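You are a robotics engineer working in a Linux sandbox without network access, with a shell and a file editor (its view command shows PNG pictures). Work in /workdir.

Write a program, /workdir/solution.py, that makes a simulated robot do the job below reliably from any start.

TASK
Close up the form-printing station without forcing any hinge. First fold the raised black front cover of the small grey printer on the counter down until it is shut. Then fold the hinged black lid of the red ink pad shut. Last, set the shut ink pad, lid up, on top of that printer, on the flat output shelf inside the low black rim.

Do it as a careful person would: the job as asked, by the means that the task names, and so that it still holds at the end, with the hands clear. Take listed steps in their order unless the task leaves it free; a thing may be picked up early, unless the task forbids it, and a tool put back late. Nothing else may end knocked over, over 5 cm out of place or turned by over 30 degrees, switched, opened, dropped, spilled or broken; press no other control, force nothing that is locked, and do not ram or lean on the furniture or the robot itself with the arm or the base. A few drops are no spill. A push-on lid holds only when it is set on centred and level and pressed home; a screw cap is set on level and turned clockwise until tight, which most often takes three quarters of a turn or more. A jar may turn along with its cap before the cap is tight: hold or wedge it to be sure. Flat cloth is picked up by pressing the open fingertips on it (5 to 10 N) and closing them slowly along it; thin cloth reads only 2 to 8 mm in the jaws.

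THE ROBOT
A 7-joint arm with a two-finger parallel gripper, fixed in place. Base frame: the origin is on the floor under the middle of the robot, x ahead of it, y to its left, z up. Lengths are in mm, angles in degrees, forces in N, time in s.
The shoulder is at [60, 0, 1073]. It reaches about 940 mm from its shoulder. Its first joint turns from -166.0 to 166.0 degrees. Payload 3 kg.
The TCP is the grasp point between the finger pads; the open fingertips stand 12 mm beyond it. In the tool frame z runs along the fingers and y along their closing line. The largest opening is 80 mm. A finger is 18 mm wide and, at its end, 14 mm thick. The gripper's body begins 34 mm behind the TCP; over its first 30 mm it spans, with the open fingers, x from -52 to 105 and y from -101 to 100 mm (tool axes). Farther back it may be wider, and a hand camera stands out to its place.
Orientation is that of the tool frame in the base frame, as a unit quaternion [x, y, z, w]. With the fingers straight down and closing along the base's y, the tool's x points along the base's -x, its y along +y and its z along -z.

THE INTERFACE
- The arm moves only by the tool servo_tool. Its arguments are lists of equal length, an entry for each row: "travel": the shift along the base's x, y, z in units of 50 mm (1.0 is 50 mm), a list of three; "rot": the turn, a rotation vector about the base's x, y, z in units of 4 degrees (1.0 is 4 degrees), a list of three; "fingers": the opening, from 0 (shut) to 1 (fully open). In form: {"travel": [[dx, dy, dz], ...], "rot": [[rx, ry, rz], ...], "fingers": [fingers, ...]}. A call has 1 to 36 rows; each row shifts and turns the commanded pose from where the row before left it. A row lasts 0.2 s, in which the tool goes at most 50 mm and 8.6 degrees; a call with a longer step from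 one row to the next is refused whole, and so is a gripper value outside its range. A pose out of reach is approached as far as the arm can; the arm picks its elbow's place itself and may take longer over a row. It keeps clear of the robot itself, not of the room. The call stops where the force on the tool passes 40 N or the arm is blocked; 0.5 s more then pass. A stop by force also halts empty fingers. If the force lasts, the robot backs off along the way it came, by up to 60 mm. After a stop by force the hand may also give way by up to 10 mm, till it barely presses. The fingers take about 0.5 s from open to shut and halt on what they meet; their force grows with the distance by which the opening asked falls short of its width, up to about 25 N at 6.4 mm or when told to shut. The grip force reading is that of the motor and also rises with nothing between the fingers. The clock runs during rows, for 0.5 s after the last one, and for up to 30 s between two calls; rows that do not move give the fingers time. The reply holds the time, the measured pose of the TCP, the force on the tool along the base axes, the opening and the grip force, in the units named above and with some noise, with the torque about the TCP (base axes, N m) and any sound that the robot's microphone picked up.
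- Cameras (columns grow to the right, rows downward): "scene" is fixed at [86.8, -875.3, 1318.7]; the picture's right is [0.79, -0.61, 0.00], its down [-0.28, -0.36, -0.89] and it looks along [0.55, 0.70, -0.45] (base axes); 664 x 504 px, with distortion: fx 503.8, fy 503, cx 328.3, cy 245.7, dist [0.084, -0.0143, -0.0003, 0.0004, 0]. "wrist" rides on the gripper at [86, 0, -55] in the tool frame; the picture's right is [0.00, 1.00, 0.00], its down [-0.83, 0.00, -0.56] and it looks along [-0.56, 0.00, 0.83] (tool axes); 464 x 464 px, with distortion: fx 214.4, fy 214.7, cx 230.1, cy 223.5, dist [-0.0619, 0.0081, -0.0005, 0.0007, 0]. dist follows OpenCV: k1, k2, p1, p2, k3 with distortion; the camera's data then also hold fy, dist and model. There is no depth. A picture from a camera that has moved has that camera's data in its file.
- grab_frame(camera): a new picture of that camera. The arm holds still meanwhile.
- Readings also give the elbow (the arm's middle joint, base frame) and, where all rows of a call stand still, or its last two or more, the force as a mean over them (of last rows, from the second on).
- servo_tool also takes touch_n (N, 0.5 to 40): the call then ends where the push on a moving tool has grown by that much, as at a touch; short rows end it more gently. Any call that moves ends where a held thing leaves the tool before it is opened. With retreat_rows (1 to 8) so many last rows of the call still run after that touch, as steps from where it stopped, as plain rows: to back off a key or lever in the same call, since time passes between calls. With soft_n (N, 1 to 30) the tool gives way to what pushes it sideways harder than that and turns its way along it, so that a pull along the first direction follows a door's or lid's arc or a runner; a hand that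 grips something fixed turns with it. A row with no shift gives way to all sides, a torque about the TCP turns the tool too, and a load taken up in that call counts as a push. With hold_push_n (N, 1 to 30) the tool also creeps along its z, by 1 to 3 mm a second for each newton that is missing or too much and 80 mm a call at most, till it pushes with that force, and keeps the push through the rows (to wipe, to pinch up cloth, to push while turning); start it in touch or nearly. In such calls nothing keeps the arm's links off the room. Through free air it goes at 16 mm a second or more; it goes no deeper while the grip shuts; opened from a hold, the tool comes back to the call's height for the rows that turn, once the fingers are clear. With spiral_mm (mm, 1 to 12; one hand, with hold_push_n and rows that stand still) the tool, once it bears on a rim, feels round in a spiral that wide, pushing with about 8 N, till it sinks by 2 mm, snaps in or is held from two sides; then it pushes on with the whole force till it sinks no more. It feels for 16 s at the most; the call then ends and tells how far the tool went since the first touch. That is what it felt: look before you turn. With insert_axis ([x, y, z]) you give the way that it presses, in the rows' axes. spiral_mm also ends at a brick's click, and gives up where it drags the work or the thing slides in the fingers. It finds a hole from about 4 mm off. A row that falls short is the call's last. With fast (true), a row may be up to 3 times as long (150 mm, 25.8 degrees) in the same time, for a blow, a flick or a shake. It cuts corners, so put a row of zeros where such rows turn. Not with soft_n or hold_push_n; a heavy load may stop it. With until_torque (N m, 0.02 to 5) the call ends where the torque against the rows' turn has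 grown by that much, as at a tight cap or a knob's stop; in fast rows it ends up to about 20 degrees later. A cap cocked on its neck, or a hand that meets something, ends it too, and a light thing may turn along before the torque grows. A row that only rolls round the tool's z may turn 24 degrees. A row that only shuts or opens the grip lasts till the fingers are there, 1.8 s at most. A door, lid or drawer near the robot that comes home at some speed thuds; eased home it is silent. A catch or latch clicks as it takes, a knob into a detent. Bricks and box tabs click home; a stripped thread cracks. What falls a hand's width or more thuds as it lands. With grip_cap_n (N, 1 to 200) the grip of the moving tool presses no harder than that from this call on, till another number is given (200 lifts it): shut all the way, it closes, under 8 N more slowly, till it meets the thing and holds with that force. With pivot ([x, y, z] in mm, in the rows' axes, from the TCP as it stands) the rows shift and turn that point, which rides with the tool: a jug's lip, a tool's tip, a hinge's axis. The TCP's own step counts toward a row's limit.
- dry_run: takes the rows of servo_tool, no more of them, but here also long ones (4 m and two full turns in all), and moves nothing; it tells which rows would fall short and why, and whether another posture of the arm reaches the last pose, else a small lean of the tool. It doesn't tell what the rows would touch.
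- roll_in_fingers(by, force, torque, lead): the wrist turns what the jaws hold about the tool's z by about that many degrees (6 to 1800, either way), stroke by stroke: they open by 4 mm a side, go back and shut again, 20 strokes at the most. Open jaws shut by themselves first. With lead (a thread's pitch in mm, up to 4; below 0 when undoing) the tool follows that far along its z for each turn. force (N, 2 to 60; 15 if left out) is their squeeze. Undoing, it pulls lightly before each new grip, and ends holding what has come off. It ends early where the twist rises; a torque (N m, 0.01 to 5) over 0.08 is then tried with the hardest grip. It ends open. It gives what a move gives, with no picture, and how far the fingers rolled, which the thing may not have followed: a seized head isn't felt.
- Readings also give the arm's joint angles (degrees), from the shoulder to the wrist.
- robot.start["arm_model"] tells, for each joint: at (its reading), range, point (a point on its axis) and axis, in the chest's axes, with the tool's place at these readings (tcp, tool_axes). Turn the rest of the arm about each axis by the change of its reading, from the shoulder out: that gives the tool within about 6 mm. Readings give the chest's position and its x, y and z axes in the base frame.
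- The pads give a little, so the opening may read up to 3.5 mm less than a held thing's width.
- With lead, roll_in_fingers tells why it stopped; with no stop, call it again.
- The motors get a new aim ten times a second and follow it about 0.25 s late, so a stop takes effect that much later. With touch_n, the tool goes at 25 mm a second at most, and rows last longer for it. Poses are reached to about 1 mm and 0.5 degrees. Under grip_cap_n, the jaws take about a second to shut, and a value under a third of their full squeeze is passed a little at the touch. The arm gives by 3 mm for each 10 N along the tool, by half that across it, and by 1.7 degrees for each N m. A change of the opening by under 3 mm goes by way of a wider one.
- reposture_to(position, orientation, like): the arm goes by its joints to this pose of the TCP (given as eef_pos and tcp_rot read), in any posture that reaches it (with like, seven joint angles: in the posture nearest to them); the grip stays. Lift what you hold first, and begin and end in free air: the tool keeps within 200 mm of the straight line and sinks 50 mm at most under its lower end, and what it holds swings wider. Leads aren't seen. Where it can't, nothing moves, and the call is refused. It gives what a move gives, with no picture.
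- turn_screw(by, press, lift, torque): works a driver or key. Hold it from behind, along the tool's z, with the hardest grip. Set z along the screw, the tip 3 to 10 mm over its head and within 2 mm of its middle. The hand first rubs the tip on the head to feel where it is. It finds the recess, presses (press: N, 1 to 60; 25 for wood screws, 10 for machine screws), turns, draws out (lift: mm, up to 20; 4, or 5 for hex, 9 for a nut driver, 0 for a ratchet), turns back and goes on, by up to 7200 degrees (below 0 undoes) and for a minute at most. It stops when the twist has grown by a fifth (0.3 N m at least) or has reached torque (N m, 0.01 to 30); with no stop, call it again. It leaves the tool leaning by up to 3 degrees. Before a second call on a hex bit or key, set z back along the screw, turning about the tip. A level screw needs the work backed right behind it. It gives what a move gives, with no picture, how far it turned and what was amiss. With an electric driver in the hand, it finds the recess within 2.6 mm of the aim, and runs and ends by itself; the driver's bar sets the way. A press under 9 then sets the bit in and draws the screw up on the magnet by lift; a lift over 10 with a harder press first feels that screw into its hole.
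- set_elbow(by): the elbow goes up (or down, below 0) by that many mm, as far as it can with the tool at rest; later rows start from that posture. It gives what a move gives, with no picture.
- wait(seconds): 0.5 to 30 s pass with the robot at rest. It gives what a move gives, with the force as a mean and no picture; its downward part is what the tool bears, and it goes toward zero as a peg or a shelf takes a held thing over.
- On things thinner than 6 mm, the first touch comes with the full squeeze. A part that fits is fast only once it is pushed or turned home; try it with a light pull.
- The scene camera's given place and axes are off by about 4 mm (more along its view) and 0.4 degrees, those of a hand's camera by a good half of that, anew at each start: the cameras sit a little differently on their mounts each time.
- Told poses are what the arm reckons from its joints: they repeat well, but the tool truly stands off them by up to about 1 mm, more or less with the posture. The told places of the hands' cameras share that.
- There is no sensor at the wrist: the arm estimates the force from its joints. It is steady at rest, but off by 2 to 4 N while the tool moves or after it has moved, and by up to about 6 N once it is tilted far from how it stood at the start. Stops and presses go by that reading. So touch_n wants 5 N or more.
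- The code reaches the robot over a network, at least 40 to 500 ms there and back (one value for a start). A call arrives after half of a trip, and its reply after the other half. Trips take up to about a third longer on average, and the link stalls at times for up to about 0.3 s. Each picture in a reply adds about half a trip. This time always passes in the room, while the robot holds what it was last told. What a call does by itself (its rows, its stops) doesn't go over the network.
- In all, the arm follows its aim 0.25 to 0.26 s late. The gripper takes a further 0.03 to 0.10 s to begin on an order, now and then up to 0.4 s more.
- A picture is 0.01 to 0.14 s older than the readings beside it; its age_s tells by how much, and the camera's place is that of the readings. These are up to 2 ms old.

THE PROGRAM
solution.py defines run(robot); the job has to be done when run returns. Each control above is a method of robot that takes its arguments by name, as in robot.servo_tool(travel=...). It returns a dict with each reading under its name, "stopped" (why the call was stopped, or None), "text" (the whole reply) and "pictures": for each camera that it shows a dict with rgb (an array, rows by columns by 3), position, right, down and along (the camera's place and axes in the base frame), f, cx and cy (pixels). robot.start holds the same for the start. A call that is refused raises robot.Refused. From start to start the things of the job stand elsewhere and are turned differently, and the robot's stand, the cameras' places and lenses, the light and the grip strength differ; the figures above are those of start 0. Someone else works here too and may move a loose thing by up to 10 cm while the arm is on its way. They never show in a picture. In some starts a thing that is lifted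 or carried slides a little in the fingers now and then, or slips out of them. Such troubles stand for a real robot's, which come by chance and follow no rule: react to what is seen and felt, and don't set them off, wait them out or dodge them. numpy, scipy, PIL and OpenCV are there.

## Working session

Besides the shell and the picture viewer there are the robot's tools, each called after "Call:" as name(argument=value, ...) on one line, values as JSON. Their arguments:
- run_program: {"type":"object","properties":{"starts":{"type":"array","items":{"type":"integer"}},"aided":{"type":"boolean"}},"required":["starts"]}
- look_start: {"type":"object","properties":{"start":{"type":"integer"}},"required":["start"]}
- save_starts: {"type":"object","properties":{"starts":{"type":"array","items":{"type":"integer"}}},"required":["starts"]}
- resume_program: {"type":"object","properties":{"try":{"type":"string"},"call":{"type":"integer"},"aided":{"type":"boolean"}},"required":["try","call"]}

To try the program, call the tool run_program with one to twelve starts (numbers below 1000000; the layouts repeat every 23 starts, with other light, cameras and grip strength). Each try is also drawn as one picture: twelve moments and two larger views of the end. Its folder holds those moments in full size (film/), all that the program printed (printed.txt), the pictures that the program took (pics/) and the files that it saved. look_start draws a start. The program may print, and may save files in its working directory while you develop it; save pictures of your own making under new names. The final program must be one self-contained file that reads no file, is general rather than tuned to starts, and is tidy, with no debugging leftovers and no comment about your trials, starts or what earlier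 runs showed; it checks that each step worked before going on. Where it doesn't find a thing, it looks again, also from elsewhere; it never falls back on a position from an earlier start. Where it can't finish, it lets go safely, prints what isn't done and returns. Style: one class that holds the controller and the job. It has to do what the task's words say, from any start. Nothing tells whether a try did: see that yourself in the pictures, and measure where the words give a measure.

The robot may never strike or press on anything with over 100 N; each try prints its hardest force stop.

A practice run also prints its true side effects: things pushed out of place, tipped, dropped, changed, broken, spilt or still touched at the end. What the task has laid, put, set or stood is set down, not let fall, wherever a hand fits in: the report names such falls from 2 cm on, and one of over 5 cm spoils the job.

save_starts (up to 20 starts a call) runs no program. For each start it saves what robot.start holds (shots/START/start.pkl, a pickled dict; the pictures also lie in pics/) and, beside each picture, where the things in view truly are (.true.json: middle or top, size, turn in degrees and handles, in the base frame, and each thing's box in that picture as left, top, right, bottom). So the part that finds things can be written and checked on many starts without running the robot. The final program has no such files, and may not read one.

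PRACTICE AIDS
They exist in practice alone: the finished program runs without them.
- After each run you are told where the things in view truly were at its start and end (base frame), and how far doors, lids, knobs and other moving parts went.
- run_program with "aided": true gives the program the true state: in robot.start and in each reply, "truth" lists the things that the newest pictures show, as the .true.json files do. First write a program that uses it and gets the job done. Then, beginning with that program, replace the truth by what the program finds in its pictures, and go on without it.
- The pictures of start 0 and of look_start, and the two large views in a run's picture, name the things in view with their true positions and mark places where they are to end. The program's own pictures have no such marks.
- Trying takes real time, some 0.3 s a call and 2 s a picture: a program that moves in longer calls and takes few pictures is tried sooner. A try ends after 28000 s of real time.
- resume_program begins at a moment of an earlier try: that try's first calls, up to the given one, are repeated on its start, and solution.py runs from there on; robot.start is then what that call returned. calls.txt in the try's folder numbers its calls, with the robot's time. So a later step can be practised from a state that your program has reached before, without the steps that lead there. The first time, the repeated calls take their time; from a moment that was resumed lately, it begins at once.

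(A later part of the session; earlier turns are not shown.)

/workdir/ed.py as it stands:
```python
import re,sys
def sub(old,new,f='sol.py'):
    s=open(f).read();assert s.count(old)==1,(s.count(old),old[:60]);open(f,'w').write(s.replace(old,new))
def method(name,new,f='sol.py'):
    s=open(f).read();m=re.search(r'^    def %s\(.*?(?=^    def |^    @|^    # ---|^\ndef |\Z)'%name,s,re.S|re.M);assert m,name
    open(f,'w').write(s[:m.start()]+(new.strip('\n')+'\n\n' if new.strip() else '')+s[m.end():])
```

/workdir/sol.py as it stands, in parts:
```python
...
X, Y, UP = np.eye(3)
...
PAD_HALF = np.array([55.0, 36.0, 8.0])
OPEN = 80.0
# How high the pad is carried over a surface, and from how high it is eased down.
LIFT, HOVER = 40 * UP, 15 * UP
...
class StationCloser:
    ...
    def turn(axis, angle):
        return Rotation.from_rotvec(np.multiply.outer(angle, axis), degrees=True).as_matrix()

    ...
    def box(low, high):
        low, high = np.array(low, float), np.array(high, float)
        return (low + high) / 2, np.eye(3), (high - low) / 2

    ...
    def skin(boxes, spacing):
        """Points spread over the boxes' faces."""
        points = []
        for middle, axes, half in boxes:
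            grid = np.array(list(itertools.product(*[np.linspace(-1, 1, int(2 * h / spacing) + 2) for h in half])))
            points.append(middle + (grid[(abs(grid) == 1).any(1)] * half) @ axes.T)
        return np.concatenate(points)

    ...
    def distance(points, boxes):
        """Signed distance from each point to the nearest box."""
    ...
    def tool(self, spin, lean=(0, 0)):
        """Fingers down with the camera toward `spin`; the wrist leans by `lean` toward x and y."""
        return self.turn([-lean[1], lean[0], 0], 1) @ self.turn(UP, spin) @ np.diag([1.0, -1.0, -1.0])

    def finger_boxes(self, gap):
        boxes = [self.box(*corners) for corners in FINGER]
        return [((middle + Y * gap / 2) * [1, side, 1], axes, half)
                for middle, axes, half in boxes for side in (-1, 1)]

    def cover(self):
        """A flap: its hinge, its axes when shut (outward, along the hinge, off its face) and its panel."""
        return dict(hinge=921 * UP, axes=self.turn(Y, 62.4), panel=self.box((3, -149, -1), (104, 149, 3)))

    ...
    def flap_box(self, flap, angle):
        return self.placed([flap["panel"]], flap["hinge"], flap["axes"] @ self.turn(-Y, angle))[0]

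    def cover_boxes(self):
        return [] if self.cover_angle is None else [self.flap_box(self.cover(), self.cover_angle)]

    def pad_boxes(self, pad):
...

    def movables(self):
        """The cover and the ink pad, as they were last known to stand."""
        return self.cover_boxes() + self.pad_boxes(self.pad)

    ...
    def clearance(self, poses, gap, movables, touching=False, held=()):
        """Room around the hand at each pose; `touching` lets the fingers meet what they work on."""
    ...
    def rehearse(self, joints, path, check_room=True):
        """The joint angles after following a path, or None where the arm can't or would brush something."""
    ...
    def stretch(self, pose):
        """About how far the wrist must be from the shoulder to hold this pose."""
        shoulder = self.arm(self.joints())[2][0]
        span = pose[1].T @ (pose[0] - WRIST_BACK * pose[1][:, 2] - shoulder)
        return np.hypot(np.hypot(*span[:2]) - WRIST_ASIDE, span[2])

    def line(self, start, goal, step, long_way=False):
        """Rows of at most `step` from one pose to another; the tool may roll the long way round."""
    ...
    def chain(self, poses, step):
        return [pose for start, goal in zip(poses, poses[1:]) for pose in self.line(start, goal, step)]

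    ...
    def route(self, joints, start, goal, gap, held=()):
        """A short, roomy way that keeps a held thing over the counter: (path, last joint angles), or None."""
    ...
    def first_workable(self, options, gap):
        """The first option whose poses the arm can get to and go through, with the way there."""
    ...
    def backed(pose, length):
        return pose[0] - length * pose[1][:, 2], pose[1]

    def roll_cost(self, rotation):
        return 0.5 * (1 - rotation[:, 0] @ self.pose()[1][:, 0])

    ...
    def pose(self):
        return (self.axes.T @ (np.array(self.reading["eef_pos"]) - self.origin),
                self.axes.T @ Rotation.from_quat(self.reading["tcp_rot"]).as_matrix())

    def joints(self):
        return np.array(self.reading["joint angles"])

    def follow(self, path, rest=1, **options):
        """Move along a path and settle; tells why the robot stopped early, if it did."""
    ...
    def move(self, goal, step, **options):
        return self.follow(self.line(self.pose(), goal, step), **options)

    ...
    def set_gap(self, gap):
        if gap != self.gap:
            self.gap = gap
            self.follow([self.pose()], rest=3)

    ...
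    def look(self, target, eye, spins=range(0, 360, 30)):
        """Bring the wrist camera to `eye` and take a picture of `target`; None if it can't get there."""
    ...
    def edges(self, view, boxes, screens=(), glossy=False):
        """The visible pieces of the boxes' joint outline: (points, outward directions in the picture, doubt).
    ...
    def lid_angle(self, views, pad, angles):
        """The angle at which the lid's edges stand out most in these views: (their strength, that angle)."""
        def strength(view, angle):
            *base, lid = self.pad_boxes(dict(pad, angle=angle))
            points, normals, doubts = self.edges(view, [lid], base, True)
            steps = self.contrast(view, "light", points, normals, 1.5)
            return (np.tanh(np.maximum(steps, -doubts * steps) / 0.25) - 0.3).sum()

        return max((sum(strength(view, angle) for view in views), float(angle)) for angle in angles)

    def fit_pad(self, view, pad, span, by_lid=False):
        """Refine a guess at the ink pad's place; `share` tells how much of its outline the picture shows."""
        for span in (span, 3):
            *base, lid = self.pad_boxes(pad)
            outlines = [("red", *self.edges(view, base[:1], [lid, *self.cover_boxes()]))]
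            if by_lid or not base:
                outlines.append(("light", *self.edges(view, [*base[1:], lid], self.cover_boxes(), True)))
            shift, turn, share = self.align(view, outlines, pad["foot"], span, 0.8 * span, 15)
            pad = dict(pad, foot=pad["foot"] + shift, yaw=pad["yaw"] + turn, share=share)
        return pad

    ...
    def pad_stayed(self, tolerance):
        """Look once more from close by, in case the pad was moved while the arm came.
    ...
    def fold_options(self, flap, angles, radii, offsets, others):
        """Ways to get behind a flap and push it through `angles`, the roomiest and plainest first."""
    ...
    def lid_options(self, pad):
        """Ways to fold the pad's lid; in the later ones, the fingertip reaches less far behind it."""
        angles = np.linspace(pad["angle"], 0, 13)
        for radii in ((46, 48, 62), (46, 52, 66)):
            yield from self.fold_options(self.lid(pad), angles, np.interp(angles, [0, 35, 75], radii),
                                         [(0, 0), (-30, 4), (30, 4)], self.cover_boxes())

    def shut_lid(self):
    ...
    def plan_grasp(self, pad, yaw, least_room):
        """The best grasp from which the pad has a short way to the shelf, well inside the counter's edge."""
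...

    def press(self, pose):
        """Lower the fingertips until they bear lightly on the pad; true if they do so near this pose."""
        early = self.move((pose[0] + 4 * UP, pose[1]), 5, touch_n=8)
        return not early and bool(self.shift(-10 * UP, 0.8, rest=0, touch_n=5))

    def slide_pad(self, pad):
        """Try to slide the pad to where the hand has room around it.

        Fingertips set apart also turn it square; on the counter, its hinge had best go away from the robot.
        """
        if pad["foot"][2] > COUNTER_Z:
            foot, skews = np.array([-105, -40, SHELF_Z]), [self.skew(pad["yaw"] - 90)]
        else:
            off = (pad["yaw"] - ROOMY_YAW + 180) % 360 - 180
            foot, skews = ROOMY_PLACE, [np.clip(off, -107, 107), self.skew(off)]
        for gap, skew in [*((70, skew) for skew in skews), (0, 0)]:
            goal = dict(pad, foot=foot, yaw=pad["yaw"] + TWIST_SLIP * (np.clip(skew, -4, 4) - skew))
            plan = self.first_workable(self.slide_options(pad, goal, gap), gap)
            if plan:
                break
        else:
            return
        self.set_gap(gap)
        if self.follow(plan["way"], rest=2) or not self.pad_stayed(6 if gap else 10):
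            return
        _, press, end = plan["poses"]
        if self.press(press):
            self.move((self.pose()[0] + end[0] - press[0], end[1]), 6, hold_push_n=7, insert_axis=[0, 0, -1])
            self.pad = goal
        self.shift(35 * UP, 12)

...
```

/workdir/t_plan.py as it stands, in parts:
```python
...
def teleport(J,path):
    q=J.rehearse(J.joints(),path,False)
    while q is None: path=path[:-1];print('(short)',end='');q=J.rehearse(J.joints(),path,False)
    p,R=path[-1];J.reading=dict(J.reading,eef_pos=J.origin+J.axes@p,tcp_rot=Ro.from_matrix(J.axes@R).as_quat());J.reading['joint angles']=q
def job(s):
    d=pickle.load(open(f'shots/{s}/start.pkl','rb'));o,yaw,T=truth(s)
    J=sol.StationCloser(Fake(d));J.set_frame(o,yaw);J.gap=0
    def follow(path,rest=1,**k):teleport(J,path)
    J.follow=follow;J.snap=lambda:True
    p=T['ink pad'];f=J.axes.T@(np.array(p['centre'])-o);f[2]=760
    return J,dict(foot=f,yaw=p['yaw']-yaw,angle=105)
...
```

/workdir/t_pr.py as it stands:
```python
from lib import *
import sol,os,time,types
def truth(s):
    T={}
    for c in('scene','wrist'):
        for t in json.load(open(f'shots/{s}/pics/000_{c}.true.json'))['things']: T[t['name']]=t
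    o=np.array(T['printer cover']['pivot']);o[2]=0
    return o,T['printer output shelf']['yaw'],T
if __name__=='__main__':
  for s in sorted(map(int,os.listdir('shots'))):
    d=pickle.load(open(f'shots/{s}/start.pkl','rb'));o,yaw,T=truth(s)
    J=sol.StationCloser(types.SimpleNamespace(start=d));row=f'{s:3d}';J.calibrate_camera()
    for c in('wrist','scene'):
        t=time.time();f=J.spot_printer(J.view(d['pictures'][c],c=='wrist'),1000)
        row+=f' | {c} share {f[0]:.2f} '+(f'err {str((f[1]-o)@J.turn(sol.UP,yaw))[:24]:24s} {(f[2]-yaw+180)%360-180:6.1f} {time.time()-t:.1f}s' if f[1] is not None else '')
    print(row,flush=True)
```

View /workdir/v/tray.png

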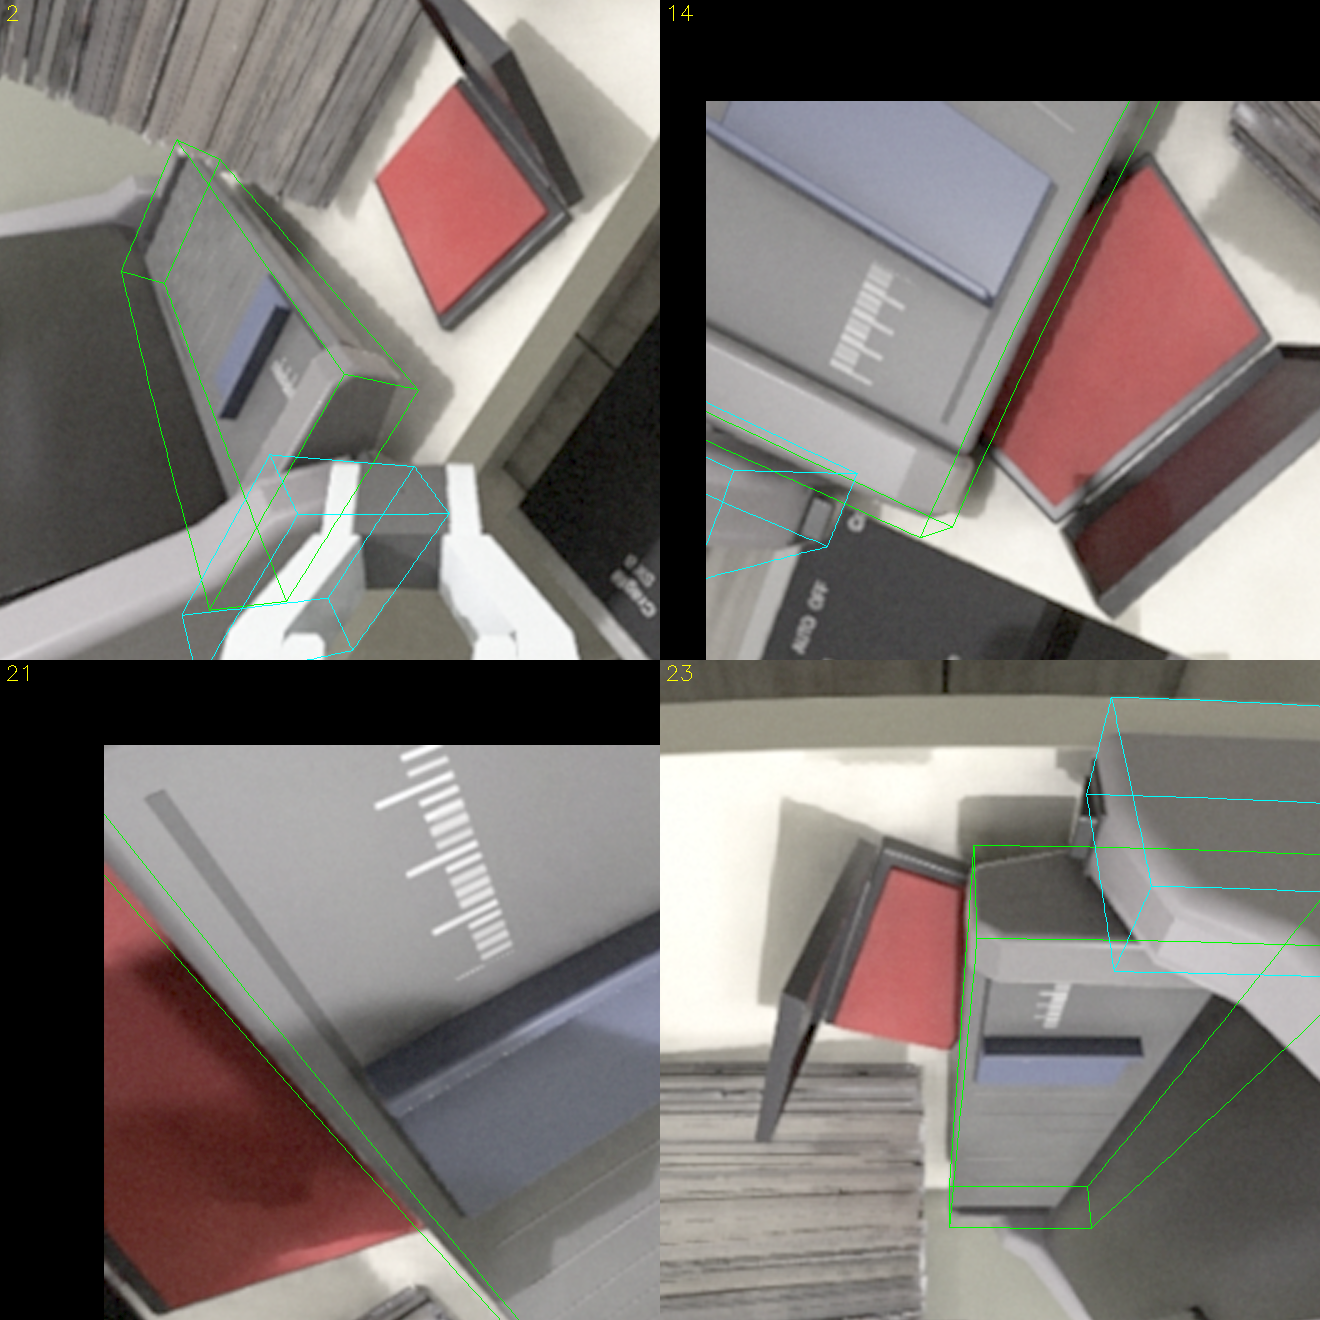

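```bash
cd /workdir && export OMP_NUM_THREADS=1 OPENBLAS_NUM_THREADS=1 && cp sol.py sol_v7b.py && python - <<'E'
from ed import *
method('slide_options','''
    def slide_options(self, pad, goal, gap):
        """Ways to press the fingertips on the pad and to slide it to the goal, the roomiest and plainest first."""
        (middle, axes, half), *parts = self.pad_boxes(pad)
        if gap:
            spots, rotations = [(0, 0)], [self.tool(pad["yaw"] + side) for side in (-90, 90)]
        else:
            spots = list(itertools.product((-40, -20, 0, 20, 40), (-24, -12, 0, 12, 24)))
            rotations = [self.tool(spin, lean) for spin in range(0, 360, 15)
                         for lean in itertools.product((0, 20), (0, -12, -24, -35))]
        tips = self.skin(self.finger_boxes(gap), 30)
        presses, dislikes = [], []
        for rotation in rotations:
            points = tips @ rotation.T
            lowest = points[points[:, 2] < points[:, 2].min() + 1].mean(0)
            dislike = 0.15 * np.degrees(np.arccos(-rotation[2, 2].clip(-1, 1))) + self.roll_cost(rotation)
            presses += [(middle + axes @ [*spot, half[2]] - lowest, rotation) for spot in spots]
            dislikes += [dislike + 0.15 * np.hypot(*spot) for spot in spots]
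        rooms = self.clearance(presses, gap, self.cover_boxes() + parts[1:])
        for index in np.argsort(np.where(rooms > 3, dislikes - 1.5 * rooms, np.inf))[:(rooms > 3).sum()]:
            press = position, rotation = presses[index]
            end = (position + goal["foot"] - pad["foot"], self.turn(UP, goal["yaw"] - pad["yaw"]) @ rotation)
            hover = (position + 25 * UP, rotation)
            if min(self.clearance([hover], gap, self.movables())[0],
                   self.clearance(self.line(press, end, 25), gap, self.cover_boxes()).min()) > 3:
                yield dict(poses=[hover, press, end])
''')
E
cat > mc3.py <<'E'
from t_plan import *
seed=int(sys.argv[1]);N=int(sys.argv[2]);near=len(sys.argv)>3
def moved(J,pad,rng):
    while True:
        a=rng.uniform(0,6.283);d=rng.uniform(30,100)
        p=dict(pad,foot=pad['foot']+[d*np.cos(a),d*np.sin(a),0],yaw=pad['yaw']+rng.uniform(-15,15))
        P=J.skin(J.pad_boxes(p),10);P=P[P[:,2]>761]
        if J.distance(P,J.obstacles).min()>3 and p['foot'][1]>-145 and (not near or P[:,0].min()<121):return p
        if near and rng.random()<1e-3:return None
def prep(s):
    J,pad=job(s)
    J.look(np.array([-20,-70,931]),np.array([-20,-200,1180.]),[-90])
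    J.cover_angle=100;a=np.linspace(108,0,13);P=J.first_workable(J.fold_options(J.cover(),a,np.linspace(68,58,13),[(-110,0)],[J.box(*sol.PAD_ROOM)]),0)
    teleport(J,P['way']+J.chain(P['poses']+[J.backed(P['poses'][-1],45)],20));J.cover_angle=0
    J.look(C,C+[0,-65,240])
    J.pad_stayed=lambda t:J.pad;mv=J.shift;J.shift=lambda o,st,**k:(mv(o,st),k.get('touch_n'))[1]
    J.holding=lambda *a:True
    return J,pad
def slide(J):
    y0=J.pad['yaw'];p=J.pad;t=time.time();J.slide_pad(J.pad)
    if J.pad is p:return 'NOSLIDE '
    J.pad['yaw']=y0+(J.pad['yaw']-y0)/1.3;return f"slid{J.gap}({time.time()-t:.0f}s) "
if __name__=='__main__':
  for i in range(seed,seed+N):
    rng=np.random.default_rng(i);s=i%23;J,pad=job(s)
    shut=i//23%2
    if shut:pad['angle']=0
    pad=moved(J,pad,rng)
    if not pad:continue
    J=prep(s)[0];J.pad=pad
    out=f"{i} s{s} {'shut' if shut else 'open'} {pad['foot'][:2].round()} {(pad['yaw']+180)%360-180:.0f} "
    if not shut:
        for k in range(2):
            J.gap=0
            any(J.look(J.pad['foot']+35*UP,J.pad['foot']+e) for e in sol.LID_EYES);t=time.time()
            P=J.first_workable(J.lid_options(J.pad),0);out+=f"lid {P and round(P['room'])} ({time.time()-t:.0f}s) "
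            if P:break
            out+=slide(J)
            if 'NOSL' in out:break
    else:
        for k in range(4):
            J.look(C,C+[0,-65,240]);g=J.plan_grasp(J.pad,90,8-2*k)
            if g:break
            out+=slide(J)
            if 'NOSL' in out:break
        out+=f"grasp {g and round(g['room'])}"
    print(out,flush=True)
E
(timeout 550 python mc3.py 0 69 near > a.txt 2>&1 &  timeout 550 python mc3.py 92 69 near > b.txt 2>&1; wait); cat a.txt b.txt
```

```text
0 s0 open [ 174. -117.] -31 lid 14 (6s) 
2 s2 open [ 135. -135.] -76 lid 10 (10s) 
3 s3 open [ 166. -132.] 173 lid 14 (6s) 
4 s4 open [ 159. -141.] -57 lid 14 (10s) 
5 s5 open [ 176. -137.] 174 lid 8 (8s) 
6 s6 open [ 163. -140.] -105 lid 14 (9s) 
(short)(short)(short)(short)(short)(short)(short)(short)(short)(short)(short)(short)(short)(short)(short)(short)(short)(short)7 s7 open [ 164. -143.] -48 lid 14 (9s) 
8 s8 open [195. -96.] 76 lid 4 (10s) 
9 s9 open [194. -72.] 103 lid 5 (11s) 
10 s10 open [ 196. -109.] 105 lid 12 (3s) 
11 s11 open [ 186. -137.] 156 lid 12 (3s) 
12 s12 open [175. -68.] -9 lid None (15s) slid0(3s) lid 12 (4s) 
13 s13 open [ 164. -114.] -70 lid 14 (3s) 
14 s14 open [ 180. -140.] 163 lid 13 (3s) 
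15 s15 open [ 175. -122.] 171 lid 9 (3s) 
16 s16 open [ 179. -131.] -173 lid 14 (3s) 
17 s17 open [182. -73.] -16 lid None (15s) slid0(3s) lid 12 (3s) 
18 s18 open [ 186. -128.] 86 lid 9 (3s) 
19 s19 open [129. -53.] -103 lid None (21s) NOSLIDE 
20 s20 open [ 189. -140.] 78 lid 4 (8s) 
22 s22 open [ 186. -139.] 161 lid 14 (10s) 
23 s0 shut [141. -99.] -42 slid0(8s) grasp 16
24 s1 shut [ 162. -136.] 21 slid0(8s) grasp 13
25 s2 shut [ 131. -136.] -74 slid0(5s) slid70(0s) grasp 14
26 s3 shut [184. -88.] 155 slid0(6s) grasp 17
27 s4 shut [171. -96.] -63 slid0(5s) slid70(0s) grasp 19
28 s5 shut [157. -64.] 177 slid0(4s) grasp 6
29 s6 shut [ 155. -113.] -91 slid0(4s) slid70(0s) grasp 19
30 s7 shut [ 166. -130.] -56 slid0(3s) grasp 8
31 s8 shut [164. -71.] 105 slid0(3s) slid70(0s) grasp 21
32 s9 shut [ 128. -109.] 111 slid0(3s) slid70(0s) grasp 18
33 s10 shut [155. -64.] 118 slid0(5s) slid70(1s) grasp 11
34 s11 shut [127. -86.] 178 slid0(4s) grasp 19
35 s12 shut [ 181. -101.] 10 slid0(3s) grasp 20
36 s13 shut [ 156. -128.] -82 slid0(4s) slid70(0s) grasp 11
37 s14 shut [149. -90.] 152 slid0(4s) grasp 15
38 s15 shut [157. -67.] 168 slid0(9s) grasp 18
39 s16 shut [153. -91.] 177 slid0(5s) grasp 19
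40 s17 shut [154. -85.] -5 slid0(8s) grasp 12
(short)(short)41 s18 shut [124. -73.] 85 slid0(4s) slid70(0s) grasp 18
42 s19 shut [ 158. -104.] -99 slid0(4s) slid70(0s) grasp 14
43 s20 shut [160. -87.] 77 slid0(4s) slid70(0s) grasp 18
44 s21 shut [168. -58.] 176 slid0(3s) grasp 18
45 s22 shut [149. -81.] 164 slid0(4s) grasp 12
46 s0 open [ 175. -128.] -46 lid 14 (4s) 
48 s2 open [145. -78.] -77 lid 6 (5s) 
49 s3 open [ 171. -126.] 171 lid 12 (6s) 
50 s4 open [154. -78.] -60 lid None (21s) NOSLIDE 
51 s5 open [ 172. -120.] 176 lid 14 (10s) 
52 s6 open [162. -93.] -97 lid 14 (6s) 
53 s7 open [ 169. -121.] -66 lid 14 (7s) 
92 s0 open [171. -95.] -52 lid 13 (7s) 
93 s1 open [ 178. -121.] -5 lid 14 (8s) 
94 s2 open [160. -90.] -77 lid 14 (10s) 
95 s3 open [ 162. -127.] 165 lid 12 (8s) 
96 s4 open [ 127. -121.] -78 lid None (29s) slid0(6s) lid 13 (10s) 
97 s5 open [ 147. -110.] -171 lid 14 (9s) 
99 s7 open [160. -80.] -56 lid 14 (4s) 
101 s9 open [193. -87.] 102 lid 4 (3s) 
102 s10 open [ 186. -111.] 93 lid 4 (4s) 
103 s11 open [ 157. -131.] 173 lid 14 (3s) 
104 s12 open [178. -79.] -9 lid None (13s) slid0(3s) lid 9 (4s) 
105 s13 open [167. -83.] -67 lid 14 (3s) 
106 s14 open [ 201. -140.] 146 lid 14 (3s) 
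107 s15 open [ 175. -128.] 173 lid 12 (3s) 
108 s16 open [ 171. -100.] -162 lid 14 (2s) 
109 s17 open [ 183. -100.] -14 lid 6 (3s) 
110 s18 open [191. -62.] 99 lid 4 (3s) 
111 s19 open [ 155. -105.] -114 lid 7 (3s) 
112 s20 open [ 198. -144.] 72 lid 6 (3s) 
113 s21 open [ 173. -110.] -165 lid 12 (4s) 
114 s22 open [ 166. -123.] 169 lid 14 (4s) 
115 s0 shut [179. -69.] -48 slid0(6s) grasp 13
116 s1 shut [ 154. -112.] 4 slid0(7s) grasp 14
117 s2 shut [150. -91.] -61 slid0(7s) slid70(0s) grasp 14
118 s3 shut [146. -56.] 155 slid0(8s) grasp 17
119 s4 shut [ 168. -112.] -61 slid0(6s) slid70(0s) grasp 19
120 s5 shut [ 167. -113.] 167 grasp 17
121 s6 shut [ 160. -121.] -81 slid0(9s) slid70(0s) grasp 19
122 s7 shut [ 176. -124.] -61 slid0(6s) slid70(0s) grasp 19
123 s8 shut [149. -76.] 93 slid0(5s) slid70(1s) grasp 21
124 s9 shut [173. -78.] 111 slid0(3s) slid70(0s) grasp 18
125 s10 shut [ 152. -126.] 98 slid0(3s) slid70(0s) grasp 11
126 s11 shut [ 174. -102.] 175 slid0(4s) grasp 18
127 s12 shut [ 170. -124.] -3 slid0(3s) grasp 15
128 s13 shut [ 143. -114.] -68 slid0(3s) slid70(0s) grasp 11
129 s14 shut [181. -80.] 152 slid0(3s) grasp 15
130 s15 shut [176. -50.] 173 slid0(3s) grasp 18
131 s16 shut [154. -65.] -171 slid0(4s) grasp 8
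132 s17 shut [ 144. -105.] -2 slid0(3s) grasp 14
133 s18 shut [ 148. -124.] 93 slid0(3s) slid70(0s) grasp 12
134 s19 shut [116. -85.] -96 NOSLIDE grasp None
135 s20 shut [ 167. -131.] 75 slid0(7s) slid70(0s) grasp 18
136 s21 shut [ 164. -137.] 170 grasp 12
137 s22 shut [ 152. -110.] 162 grasp 12
138 s0 open [ 140. -117.] -44 lid 12 (9s) 
140 s2 open [ 146. -129.] -68 lid 14 (4s) 
141 s3 open [ 194. -137.] 156 lid 12 (4s) 
142 s4 open [ 121. -105.] -75 lid None (20s) NOSLIDE 
143 s5 open [ 181. -137.] 165 lid 12 (4s) 
144 s6 open [ 160. -132.] -84 lid 14 (9s) 
145 s7 open [ 138. -113.] -70 lid None (27s) slid0(7s) lid 10 (7s) 
146 s8 open [ 194. -118.] 77 lid 4 (11s) 
147 s9 open [202. -68.] 116 lid 12 (10s) 
```

```bash
cd /workdir && export OMP_NUM_THREADS=1 OPENBLAS_NUM_THREADS=1 && cat > t51.py <<'E'
from mc3 import *
J,pad=prep(19)
for foot,yaw,ang in [((116,-85),-96,0),((105,-85),-96,0),((100,-100),90,0),((110,-60),60,0),((137,-72),-112,105),((154,-78),-60,105),((121,-105),-75,105)]:
    J.pad=pad=dict(foot=np.array([*foot,760.]),yaw=yaw,angle=ang)
    goal=dict(pad,foot=sol.ROOMY_PLACE);t=time.time()
    import itertools
    O=list(itertools.islice(J.slide_options(pad,goal,0),40))
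    print(foot,yaw,ang,len(O),time.time()-t)
    for o in O[:40:8]:
        h,p,e=o['poses'];print('   ',p[0],p[1][:,2]*10,p[1][:,0]*10,J.clearance([h,p],0,J.cover_boxes()+J.pad_boxes(pad)[2:]),bool(J.route(J.joints(),J.pose(),h,0)))
E
python t51.py
```

```text
Traceback (most recent call last):
  File "/workdir/t51.py", line 1, in <module>
    from mc3 import *
  File "/workdir/mc3.py", line 2, in <module>
    seed=int(sys.argv[1]);N=int(sys.argv[2]);near=len(sys.argv)>3
             ~~~~~~~~^^^
IndexError: list index out of range
```

```bash
cd /workdir && export OMP_NUM_THREADS=1 OPENBLAS_NUM_THREADS=1 && python t51.py 0 0
```

```text
(116, -85) -96 0 1 2.9089741706848145
    [ 144.5 -120.9  792.8] [-3.2  5.6 -7.6] [-5.9  5.1  6.2] [4.6 4.1] True
(105, -85) -96 0 0 3.185861825942993
(100, -100) 90 0 0 3.5240979194641113
(110, -60) 60 0 0 3.684084177017212
(137, -72) -112 105 0 3.335548162460327
(154, -78) -60 105 40 3.0823681354522705
    [185.  -97.  787.6] [ 0.   4.1 -9.1] [8.7 4.6 2. ] [16.2  9.7] True
    [ 189.1 -101.   788.8] [ 0.   5.7 -8.2] [9.7 2.1 1.5] [16.   9.5] True
    [ 185.  -100.5  789.2] [ 0.   5.7 -8.2] [8.7 4.1 2.9] [17.   8.6] True
    [189.1 -97.6 787.4] [ 0.   4.1 -9.1] [9.7 2.4 1.1] [13.3  6.8] True
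    [ 144.1 -117.2  786.3] [-3.4  0.  -9.4] [-8.1 -5.   3. ] [5.7 6.5] True
(121, -105) -75 105 2 2.666898488998413
    [ 142.9 -136.4  787.8] [ 0.   5.7 -8.2] [10.  0.  0.] [8.9 3.9] True
```

```bash
cd /workdir && export OMP_NUM_THREADS=1 OPENBLAS_NUM_THREADS=1 && python - <<'E'
from ed import *
sub('''for lean in itertools.product((0, 20), (0, -12, -24, -35))]''','''for lean in itertools.product((0, 15, 30), (0, -12, -24, -35))]''')
sub('''    def movables(self):
''','''    def screens(self):
        """What may hide the ink pad: the printer's cover and its input tray."""
        return self.cover_boxes() + self.obstacles[:1]

    def lid_room(self, pad, angles):
        """The room around the pad's lid at each of these angles."""
        lids = [self.skin([self.flap_box(self.lid(pad), angle)], 20) for angle in angles]
        return self.distance(np.array(lids), self.obstacles).min(1)

    def movables(self):
''')
sub('''self.edges(view, [lid], base, True)''','''self.edges(view, [lid], base + self.screens(), True)''')
sub('''[lid, *self.cover_boxes()]))]''','''[lid, *self.screens()]))]''')
sub('''self.edges(view, [*base[1:], lid], self.cover_boxes(), True)''','''self.edges(view, [*base[1:], lid], self.screens(), True)''')
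sub('''        return max((sum(strength(view, angle) for view in views), float(angle)) for angle in angles)
''','''        overlaps = np.maximum(-6 - self.lid_room(pad, angles), 0)
        return max((sum(strength(view, angle) for view in views) - 3 * overlap, float(angle))
                   for angle, overlap in zip(angles, overlaps))
''')
sub('''        angles = np.linspace(pad["angle"], 0, 13)
        for radii in ((46, 48, 62), (46, 52, 66)):
''','''        angles = np.linspace(pad["angle"], 0, 13)
        if self.lid_room(pad, angles[angles < 90]).min() < 4:
            return
        for radii in ((46, 48, 62), (46, 52, 66)):
''')
sub('''    def press(self, pose):
''','''    def pinch_options(self, pad, foot):
        """Ways to take the open lid by its rim and to draw the pad to `foot`, the roomiest and plainest first."""
        lid = self.lid(pad)
        outward, along, face = (lid["axes"] @ self.turn(-Y, pad["angle"])).T
        options = []
        for side, tilt, offset in itertools.product((1, -1), range(-45, 46, 15), (-40, -20, 0, 20, 40)):
            rotation = np.column_stack([-side * along, side * face, -outward]) @ self.turn(Y, tilt)
            pinch = (lid["hinge"] + 67 * outward + offset * along + 4 * face, rotation)
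            stops = [self.backed(pinch, 35), pinch, (pinch[0] + foot - pad["foot"], rotation)]
            room = min(self.clearance(stops[:2], PINCH, self.movables(), touching=True).min(),
                       self.clearance(self.chain(stops, 25), PINCH, self.cover_boxes()).min())
            if room > 3:
                options.append(dict(poses=stops, worth=min(room, 14) - 0.05 * abs(offset) - self.roll_cost(rotation)))
        return sorted(options, key=lambda option: -option["worth"])

    def draw_by_lid(self, plan, goal):
        _, pinch, end = plan["poses"]
        self.set_gap(PINCH)
        if self.follow(plan["way"], rest=2) or not self.pad_stayed(7):
            return
        if not self.move(pinch, 5, touch_n=8):
            self.set_gap(0)
            if self.reading["finger_gap"] > 3 and not self.move(end, 5, touch_n=12):
                self.pad = goal
            self.set_gap(PINCH)
        self.move(self.backed(self.pose(), 35), 12)

    def press(self, pose):
''')
sub('''        for gap, skew in [*((70, skew) for skew in skews), (0, 0)]:
''','''        plan = pad["angle"] > 0 and self.first_workable(self.pinch_options(pad, foot), PINCH)
        if plan:
            self.draw_by_lid(plan, dict(pad, foot=foot))
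            return
        for gap, skew in [*((70, skew) for skew in skews), (0, 0)]:
''')
sub('''OPEN = 80.0
''','''OPEN, PINCH = 80.0, 30.0
''')
E
sed -i 's/    J.holding=lambda \*a:True/    J.reading=dict(J.reading,finger_gap=8)/' mc3.py
sed -i 's/shut=i\/\/23%2/shut=len(sys.argv)>4/' mc3.py
(timeout 550 python mc3.py 0 69 near > a.txt 2>&1 &  timeout 550 python mc3.py 92 69 near > b.txt 2>&1; wait); sed 's/(short)//g' a.txt b.txt
```

```text
0 s0 open [ 174. -117.] -31 lid None (0s) slid0(10s) lid 12 (7s) 
2 s2 open [ 135. -135.] -76 lid None (0s) slid30.0(1s) lid 13 (9s) 
3 s3 open [ 166. -132.] 173 lid None (0s) slid30.0(1s) lid 9 (9s) 
4 s4 open [ 159. -141.] -57 lid None (0s) NOSLIDE 
5 s5 open [ 176. -137.] 174 lid None (0s) slid30.0(1s) lid 9 (8s) 
6 s6 open [ 163. -140.] -105 lid 14 (10s) 
7 s7 open [ 164. -143.] -48 lid None (0s) slid30.0(1s) lid 14 (10s) 
8 s8 open [195. -96.] 76 lid 4 (8s) 
9 s9 open [194. -72.] 103 lid 5 (3s) 
10 s10 open [ 196. -109.] 105 lid 12 (5s) 
11 s11 open [ 186. -137.] 156 lid None (0s) slid30.0(1s) lid 10 (4s) 
12 s12 open [175. -68.] -9 lid None (0s) slid0(5s) lid None (17s) slid70(1s) 
13 s13 open [ 164. -114.] -70 lid None (0s) slid30.0(1s) lid 14 (3s) 
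14 s14 open [ 180. -140.] 163 lid None (0s) slid30.0(1s) lid 9 (3s) 
15 s15 open [ 175. -122.] 171 lid None (0s) slid30.0(0s) lid 9 (9s) 
16 s16 open [ 179. -131.] -173 lid None (0s) slid30.0(1s) lid 9 (7s) 
17 s17 open [182. -73.] -16 lid None (0s) slid0(9s) lid 14 (6s) 
18 s18 open [ 186. -128.] 86 lid 9 (6s) 
19 s19 open [129. -53.] -103 lid None (0s) slid30.0(1s) lid 8 (8s) 
20 s20 open [ 189. -140.] 78 lid 4 (9s) 
22 s22 open [ 186. -139.] 161 lid None (0s) slid30.0(0s) lid 9 (8s) 
23 s0 open [141. -99.] -42 lid None (0s) slid0(10s) lid 13 (9s) 
24 s1 open [178. -87.] -3 lid None (0s) slid0(6s) lid 11 (3s) 
25 s2 open [ 131. -136.] -74 lid None (0s) slid30.0(1s) lid 13 (3s) 
26 s3 open [ 182. -135.] 161 lid None (0s) slid30.0(1s) lid 9 (3s) 
27 s4 open [171. -96.] -63 lid None (0s) slid0(7s) lid 13 (4s) 
28 s5 open [ 163. -140.] -179 lid None (0s) slid30.0(0s) lid 9 (3s) 
29 s6 open [ 155. -113.] -91 lid None (0s) slid30.0(0s) lid 12 (5s) 
30 s7 open [ 166. -130.] -56 lid None (0s) slid30.0(1s) lid 14 (2s) 
31 s8 open [187. -56.] 86 lid None (14s) slid0(7s) lid 7 (3s) 
32 s9 open [194. -80.] 103 lid 4 (3s) 
33 s10 open [ 186. -119.] 93 lid 4 (10s) 
34 s11 open [ 187. -128.] 168 lid 14 (8s) 
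35 s12 open [ 182. -109.] -13 lid None (0s) slid0(9s) lid 12 (7s) 
36 s13 open [ 156. -128.] -82 lid None (0s) slid30.0(0s) lid 13 (8s) 
37 s14 open [ 198. -135.] 153 lid 11 (8s) 
38 s15 open [ 188. -138.] 159 lid None (0s) slid30.0(1s) lid 10 (10s) 
39 s16 open [ 146. -131.] 178 lid None (0s) slid30.0(0s) lid 9 (7s) 
40 s17 open [180. -76.] -9 lid None (0s) slid0(12s) lid 14 (8s) 
41 s18 open [185. -63.] 89 lid 4 (3s) 
42 s19 open [ 158. -104.] -99 lid None (0s) slid30.0(1s) lid 12 (2s) 
43 s20 open [ 191. -144.] 74 lid 4 (3s) 
44 s21 open [ 166. -122.] 171 lid None (0s) slid30.0(0s) lid 10 (3s) 
45 s22 open [ 178. -140.] 154 lid None (0s) slid30.0(0s) lid 10 (3s) 
46 s0 open [ 175. -128.] -46 lid None (0s) slid30.0(1s) lid 8 (7s) 
48 s2 open [145. -78.] -77 lid None (0s) slid30.0(1s) lid 13 (4s) 
49 s3 open [ 171. -126.] 171 lid None (0s) slid30.0(0s) lid 9 (2s) 
50 s4 open [154. -78.] -60 lid None (0s) NOSLIDE 
51 s5 open [ 172. -120.] 176 lid None (0s) slid30.0(0s) lid 8 (4s) 
52 s6 open [162. -93.] -97 lid None (0s) slid30.0(1s) lid 14 (5s) 
92 s0 open [171. -95.] -52 lid None (0s) slid30.0(1s) lid 14 (10s) 
93 s1 open [ 178. -121.] -5 lid None (0s) slid0(11s) lid 11 (7s) 
94 s2 open [160. -90.] -77 lid None (0s) slid30.0(1s) lid 13 (9s) 
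95 s3 open [ 162. -127.] 165 lid None (0s) slid30.0(1s) lid 9 (7s) 
96 s4 open [ 127. -121.] -78 lid None (0s) slid0(12s) lid 13 (9s) 
97 s5 open [ 147. -110.] -171 lid None (0s) slid30.0(1s) lid 9 (10s) 
99 s7 open [160. -80.] -56 lid None (0s) slid0(11s) lid 14 (5s) 
101 s9 open [193. -87.] 102 lid 4 (4s) 
102 s10 open [ 186. -111.] 93 lid 4 (3s) 
103 s11 open [ 157. -131.] 173 lid None (0s) slid30.0(0s) lid 9 (3s) 
104 s12 open [178. -79.] -9 lid None (0s) slid0(7s) lid 14 (4s) 
105 s13 open [167. -83.] -67 lid None (0s) slid30.0(0s) lid 13 (3s) 
106 s14 open [ 201. -140.] 146 lid 14 (3s) 
107 s15 open [ 175. -128.] 173 lid None (0s) slid30.0(0s) lid 9 (3s) 
108 s16 open [ 171. -100.] -162 lid None (0s) slid30.0(1s) lid 11 (4s) 
109 s17 open [ 183. -100.] -14 lid None (0s) slid0(9s) lid 14 (11s) 
110 s18 open [191. -62.] 99 lid 4 (12s) 
111 s19 open [ 155. -105.] -114 lid None (0s) slid30.0(1s) lid 8 (12s) 
112 s20 open [ 198. -144.] 72 lid 6 (8s) 
113 s21 open [ 173. -110.] -165 lid None (0s) slid30.0(1s) lid 9 (5s) 
114 s22 open [ 166. -123.] 169 lid None (0s) slid30.0(1s) lid 9 (8s) 
115 s0 open [ 154. -143.] -35 lid None (0s) slid0(12s) lid 12 (10s) 
117 s2 open [150. -91.] -61 lid None (0s) slid30.0(1s) lid 13 (3s) 
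118 s3 open [ 164. -120.] -177 lid None (0s) slid30.0(1s) lid 9 (3s) 
119 s4 open [ 168. -112.] -61 lid None (0s) slid0(7s) lid 13 (4s) 
120 s5 open [ 191. -129.] 163 lid 13 (2s) 
121 s6 open [ 160. -121.] -81 lid None (0s) slid30.0(1s) lid 13 (5s) 
122 s7 open [ 176. -124.] -61 lid None (0s) slid30.0(1s) lid 13 (3s) 
124 s9 open [ 197. -134.] 106 lid 14 (2s) 
125 s10 open [ 195. -109.] 104 lid 10 (5s) 
126 s11 open [ 182. -133.] 170 lid None (0s) slid30.0(0s) lid 9 (3s) 
127 s12 open [ 173. -122.] -8 lid None (0s) slid0(5s) lid 11 (2s) 
128 s13 open [ 143. -114.] -68 lid None (0s) slid30.0(1s) lid 13 (3s) 
131 s16 open [178. -69.] -168 lid None (0s) slid30.0(1s) lid 10 (3s) 
132 s17 open [180. -93.] -9 lid None (0s) slid0(5s) lid 14 (3s) 
133 s18 open [ 187. -138.] 84 lid 4 (8s) 
134 s19 open [116. -85.] -96 lid None (0s) slid30.0(1s) lid 5 (7s) 
135 s20 open [202. -80.] 62 lid 5 (10s) 
136 s21 open [ 164. -137.] 170 lid None (0s) slid30.0(1s) lid 10 (8s) 
137 s22 open [ 176. -129.] 168 lid None (0s) slid30.0(0s) lid 10 (7s) 
138 s0 open [ 140. -117.] -44 lid None (0s) NOSLIDE 
140 s2 open [ 146. -129.] -68 lid None (0s) slid30.0(2s) lid 13 (6s) 
141 s3 open [ 194. -137.] 156 lid 12 (8s) 
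142 s4 open [ 121. -105.] -75 lid None (0s) NOSLIDE 
143 s5 open [ 181. -137.] 165 lid None (0s) slid30.0(1s) lid 9 (3s) 
144 s6 open [ 160. -132.] -84 lid None (0s) slid30.0(1s) lid 9 (3s) 
145 s7 open [ 138. -113.] -70 lid None (0s) slid30.0(0s) lid 9 (4s) 
146 s8 open [ 194. -118.] 77 lid 4 (3s) 
147 s9 open [202. -68.] 116 lid 12 (4s) 
148 s10 open [186. -97.] 92 lid 7 (22s) 
149 s11 open [ 179. -139.] 174 lid None (0s) slid30.0(0s) lid 9 (3s) 
150 s12 open [181. -79.] -12 lid None (0s) slid0(5s) lid 10 (3s) 
```

```bash
cd /workdir && export OMP_NUM_THREADS=1 OPENBLAS_NUM_THREADS=1 && cat > t51.py <<'E'
from mc3 import *
import itertools
for s,foot,yaw,ang in [(4,(159,-141),-57,105),(4,(154,-78),-60,105),(0,(140,-117),-44,105),(4,(121,-105),-75,105)]:
    J,pad=prep(s)
    J.pad=pad=dict(foot=np.array([*foot,760.]),yaw=yaw,angle=ang)
    any(J.look(J.pad['foot']+35*UP,J.pad['foot']+e) for e in sol.LID_EYES)
    goal=dict(pad,foot=sol.ROOMY_PLACE);t=time.time()
    print(s,foot,yaw,ang,'q',J.joints().round(),J.pose()[0],J.clearance([J.pose()],0,J.movables()))
    for nm,O,gap in (('pinch',J.pinch_options(pad,sol.ROOMY_PLACE),30),('press',list(itertools.islice(J.slide_options(pad,goal,0),40)),0)):
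      print(nm,len(O))
      for o in O[:40:6]:
        h,p,e=o['poses'];w=J.route(J.joints(),J.pose(),h,gap)
        print('   ',p[0],p[1][:,2]*10,p[1][:,0]*10,J.clearance([h,p],gap,J.cover_boxes()+J.pad_boxes(pad)[2:]),round(J.stretch(h)),[J.rehearse(J.joints(),J.line(J.pose(),h,30,lw),False) is not None for lw in (0,1)],bool(w),w and J.rehearse(w[1],J.chain([h,h,p,e],25)) is not None)
E
python t51.py 0 0
```

```text
4 (159, -141) -57 105 q [  95.   18.  -27.  153. -146.   57.   27.] [ 126.4 -300.1  838.9] [106.1]
pinch 13
    [ 218.7 -126.1  831.7] [-3.5  0.8 -9.3] [ 4.7 -8.5 -2.5] [19. 11.] 531 [False, False] False None
    [ 229.6 -142.8  831.7] [-4.6  3.  -8.4] [ 3.6 -8.  -4.8] [16.2 10.4] 474 [False, False] False None
    [ 229.6 -142.8  831.7] [-2.2 -1.4 -9.7] [-5.4  8.4  0. ] [21.5 11. ] 566 [False, False] False None
press 40
    [ 155.1 -190.2  789.2] [-4.7  5.5 -6.9] [-8.3 -5.4  1.3] [32.1 22.1] 409 [False, False] False None
    [ 165.4 -182.   788.8] [ 0.   5.7 -8.2] [9.7 2.1 1.5] [36.5 19.8] 412 [False, False] False None
    [ 156.4 -184.   789.4] [-2.4  5.7 -7.9] [-9.7 -0.8  2.4] [30.4 19.8] 411 [False, False] False None
    [ 155.9 -178.6  787.4] [ 0.   4.1 -9.1] [ 9.7 -2.4 -1.1] [31.8 16.5] 432 [False, False] False None
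    [ 170.7 -176.9  787.8] [ 0.   5.7 -8.2] [10.  0.  0.] [37.6 16.6] 417 [False, False] False None
    [ 153.8 -182.3  788.2] [-2.5  4.  -8.8] [-3.  -9.  -3.2] [26.5 16.2] 427 [False, False] False None
    [ 175.4 -172.   787.4] [ 0.   4.1 -9.1] [-9.7 -2.4 -1.1] [28.6 15. ] 436 [False, False] False None
4 (154, -78) -60 105 q [  98.   23.  -33.  137. -132.   40.   41.] [  97.6 -223.3  858.3] [32.7]
pinch 3
    [214.4 -66.2 831.7] [-4.4  3.2 -8.4] [ 3.2 -8.1 -4.8] [15.7 11. ] 541 [False, False] False None
press 40
    [158.1 -88.7 785.9] [-2.6  2.1 -9.4] [ 7.   7.1 -0.4] [4.1 9.9] 547 [False, False] False None
    [ 152.  -123.4  785.7] [-2.6  0.  -9.7] [-2.5 -9.7  0.7] [13.2  8.7] 550 [False, False] False None
    [ 151.3 -119.3  785.9] [-2.6  0.  -9.7] [-4.8 -8.7  1.3] [11.8  8.1] 554 [False, False] False None
    [171.5 -83.8 787.2] [-2.5  4.  -8.8] [ 8.6  5.  -0.2] [14.7  7. ] 523 [False, False] False None
    [179.1 -80.3 787.4] [ 0.   4.1 -9.1] [9.7 2.4 1.1] [5.5 5.5] 525 [False, False] False None
    [179.1 -83.7 788.8] [ 0.   5.7 -8.2] [9.7 2.1 1.5] [16.   6.3] 504 [False, False] False None
    [ 147.6 -124.   789.3] [-4.9  3.9 -7.8] [-8.  -5.5  2.3] [9.3 9.3] 488 [False, False] False None
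0 (140, -117) -44 105 q [ 55.  55. -66. 159.  14. -27. -39.] [  74.9 -243.5  884.9] [66.]
pinch 3
    [ 209.2 -102.9  831.7] [-3.6 -0.  -9.3] [ 6.5 -7.2 -2.5] [9.7 9.7] 528 [False, False] False None
press 40
    [ 159.8 -116.8  787.2] [-2.5  4.  -8.8] [ 8.6  5.  -0.2] [20.3 10.1] 442 [False, False] False None
    [ 150.1 -149.   786.7] [-2.6  2.1 -9.4] [-8.5 -5.1  1.2] [12.6 10.2] 438 [False, False] False None
    [ 154.4 -126.7  787.8] [ 0.   5.7 -8.2] [10.  0.  0.] [18.   8.3] 416 [False, False] False None
    [ 155.7 -147.8  788.8] [ 0.   5.7 -8.2] [ 9.7 -2.1 -1.5] [21.8 10.2] 395 [False, False] False None
    [ 165.2 -147.1  788.5] [-2.4  5.7 -7.9] [8.8 4.8 0.7] [28.2 10.2] 397 [False, False] False None
    [ 147.4 -156.4  788.8] [ 0.   5.7 -8.2] [ 9.7 -2.1 -1.5] [16.9 10.2] 388 [False, False] False None
    [ 159.8 -147.2  789.2] [ 0.   5.7 -8.2] [-8.7  4.1  2.9] [24.5 10.2] 396 [False, False] False None
4 (121, -105) -75 105 q [  98.   23.  -27.  145. -142.   53.   25.] [  88.4 -264.1  838.9] [69.9]
pinch 17
    [177.2 -89.9 831.7] [-3.1  1.9 -9.3] [ 1.9 -9.5 -2.5] [19. 11.] 538 [False, False] False None
    [ 187.6 -128.6  831.7] [-2.5 -0.7 -9.7] [ 2.6 -9.7  0. ] [21.5 11. ] 559 [False, False] False None
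    [172.  -70.6 831.7] [-3.5  4.2 -8.4] [ 1.  -8.7 -4.8] [15.7 11. ] 510 [False, False] False None
press 3
    [ 147.7 -134.2  788.5] [-2.4  5.7 -7.9] [8.8 4.8 0.7] [10.2  6.6] 458 [False, False] False None
```

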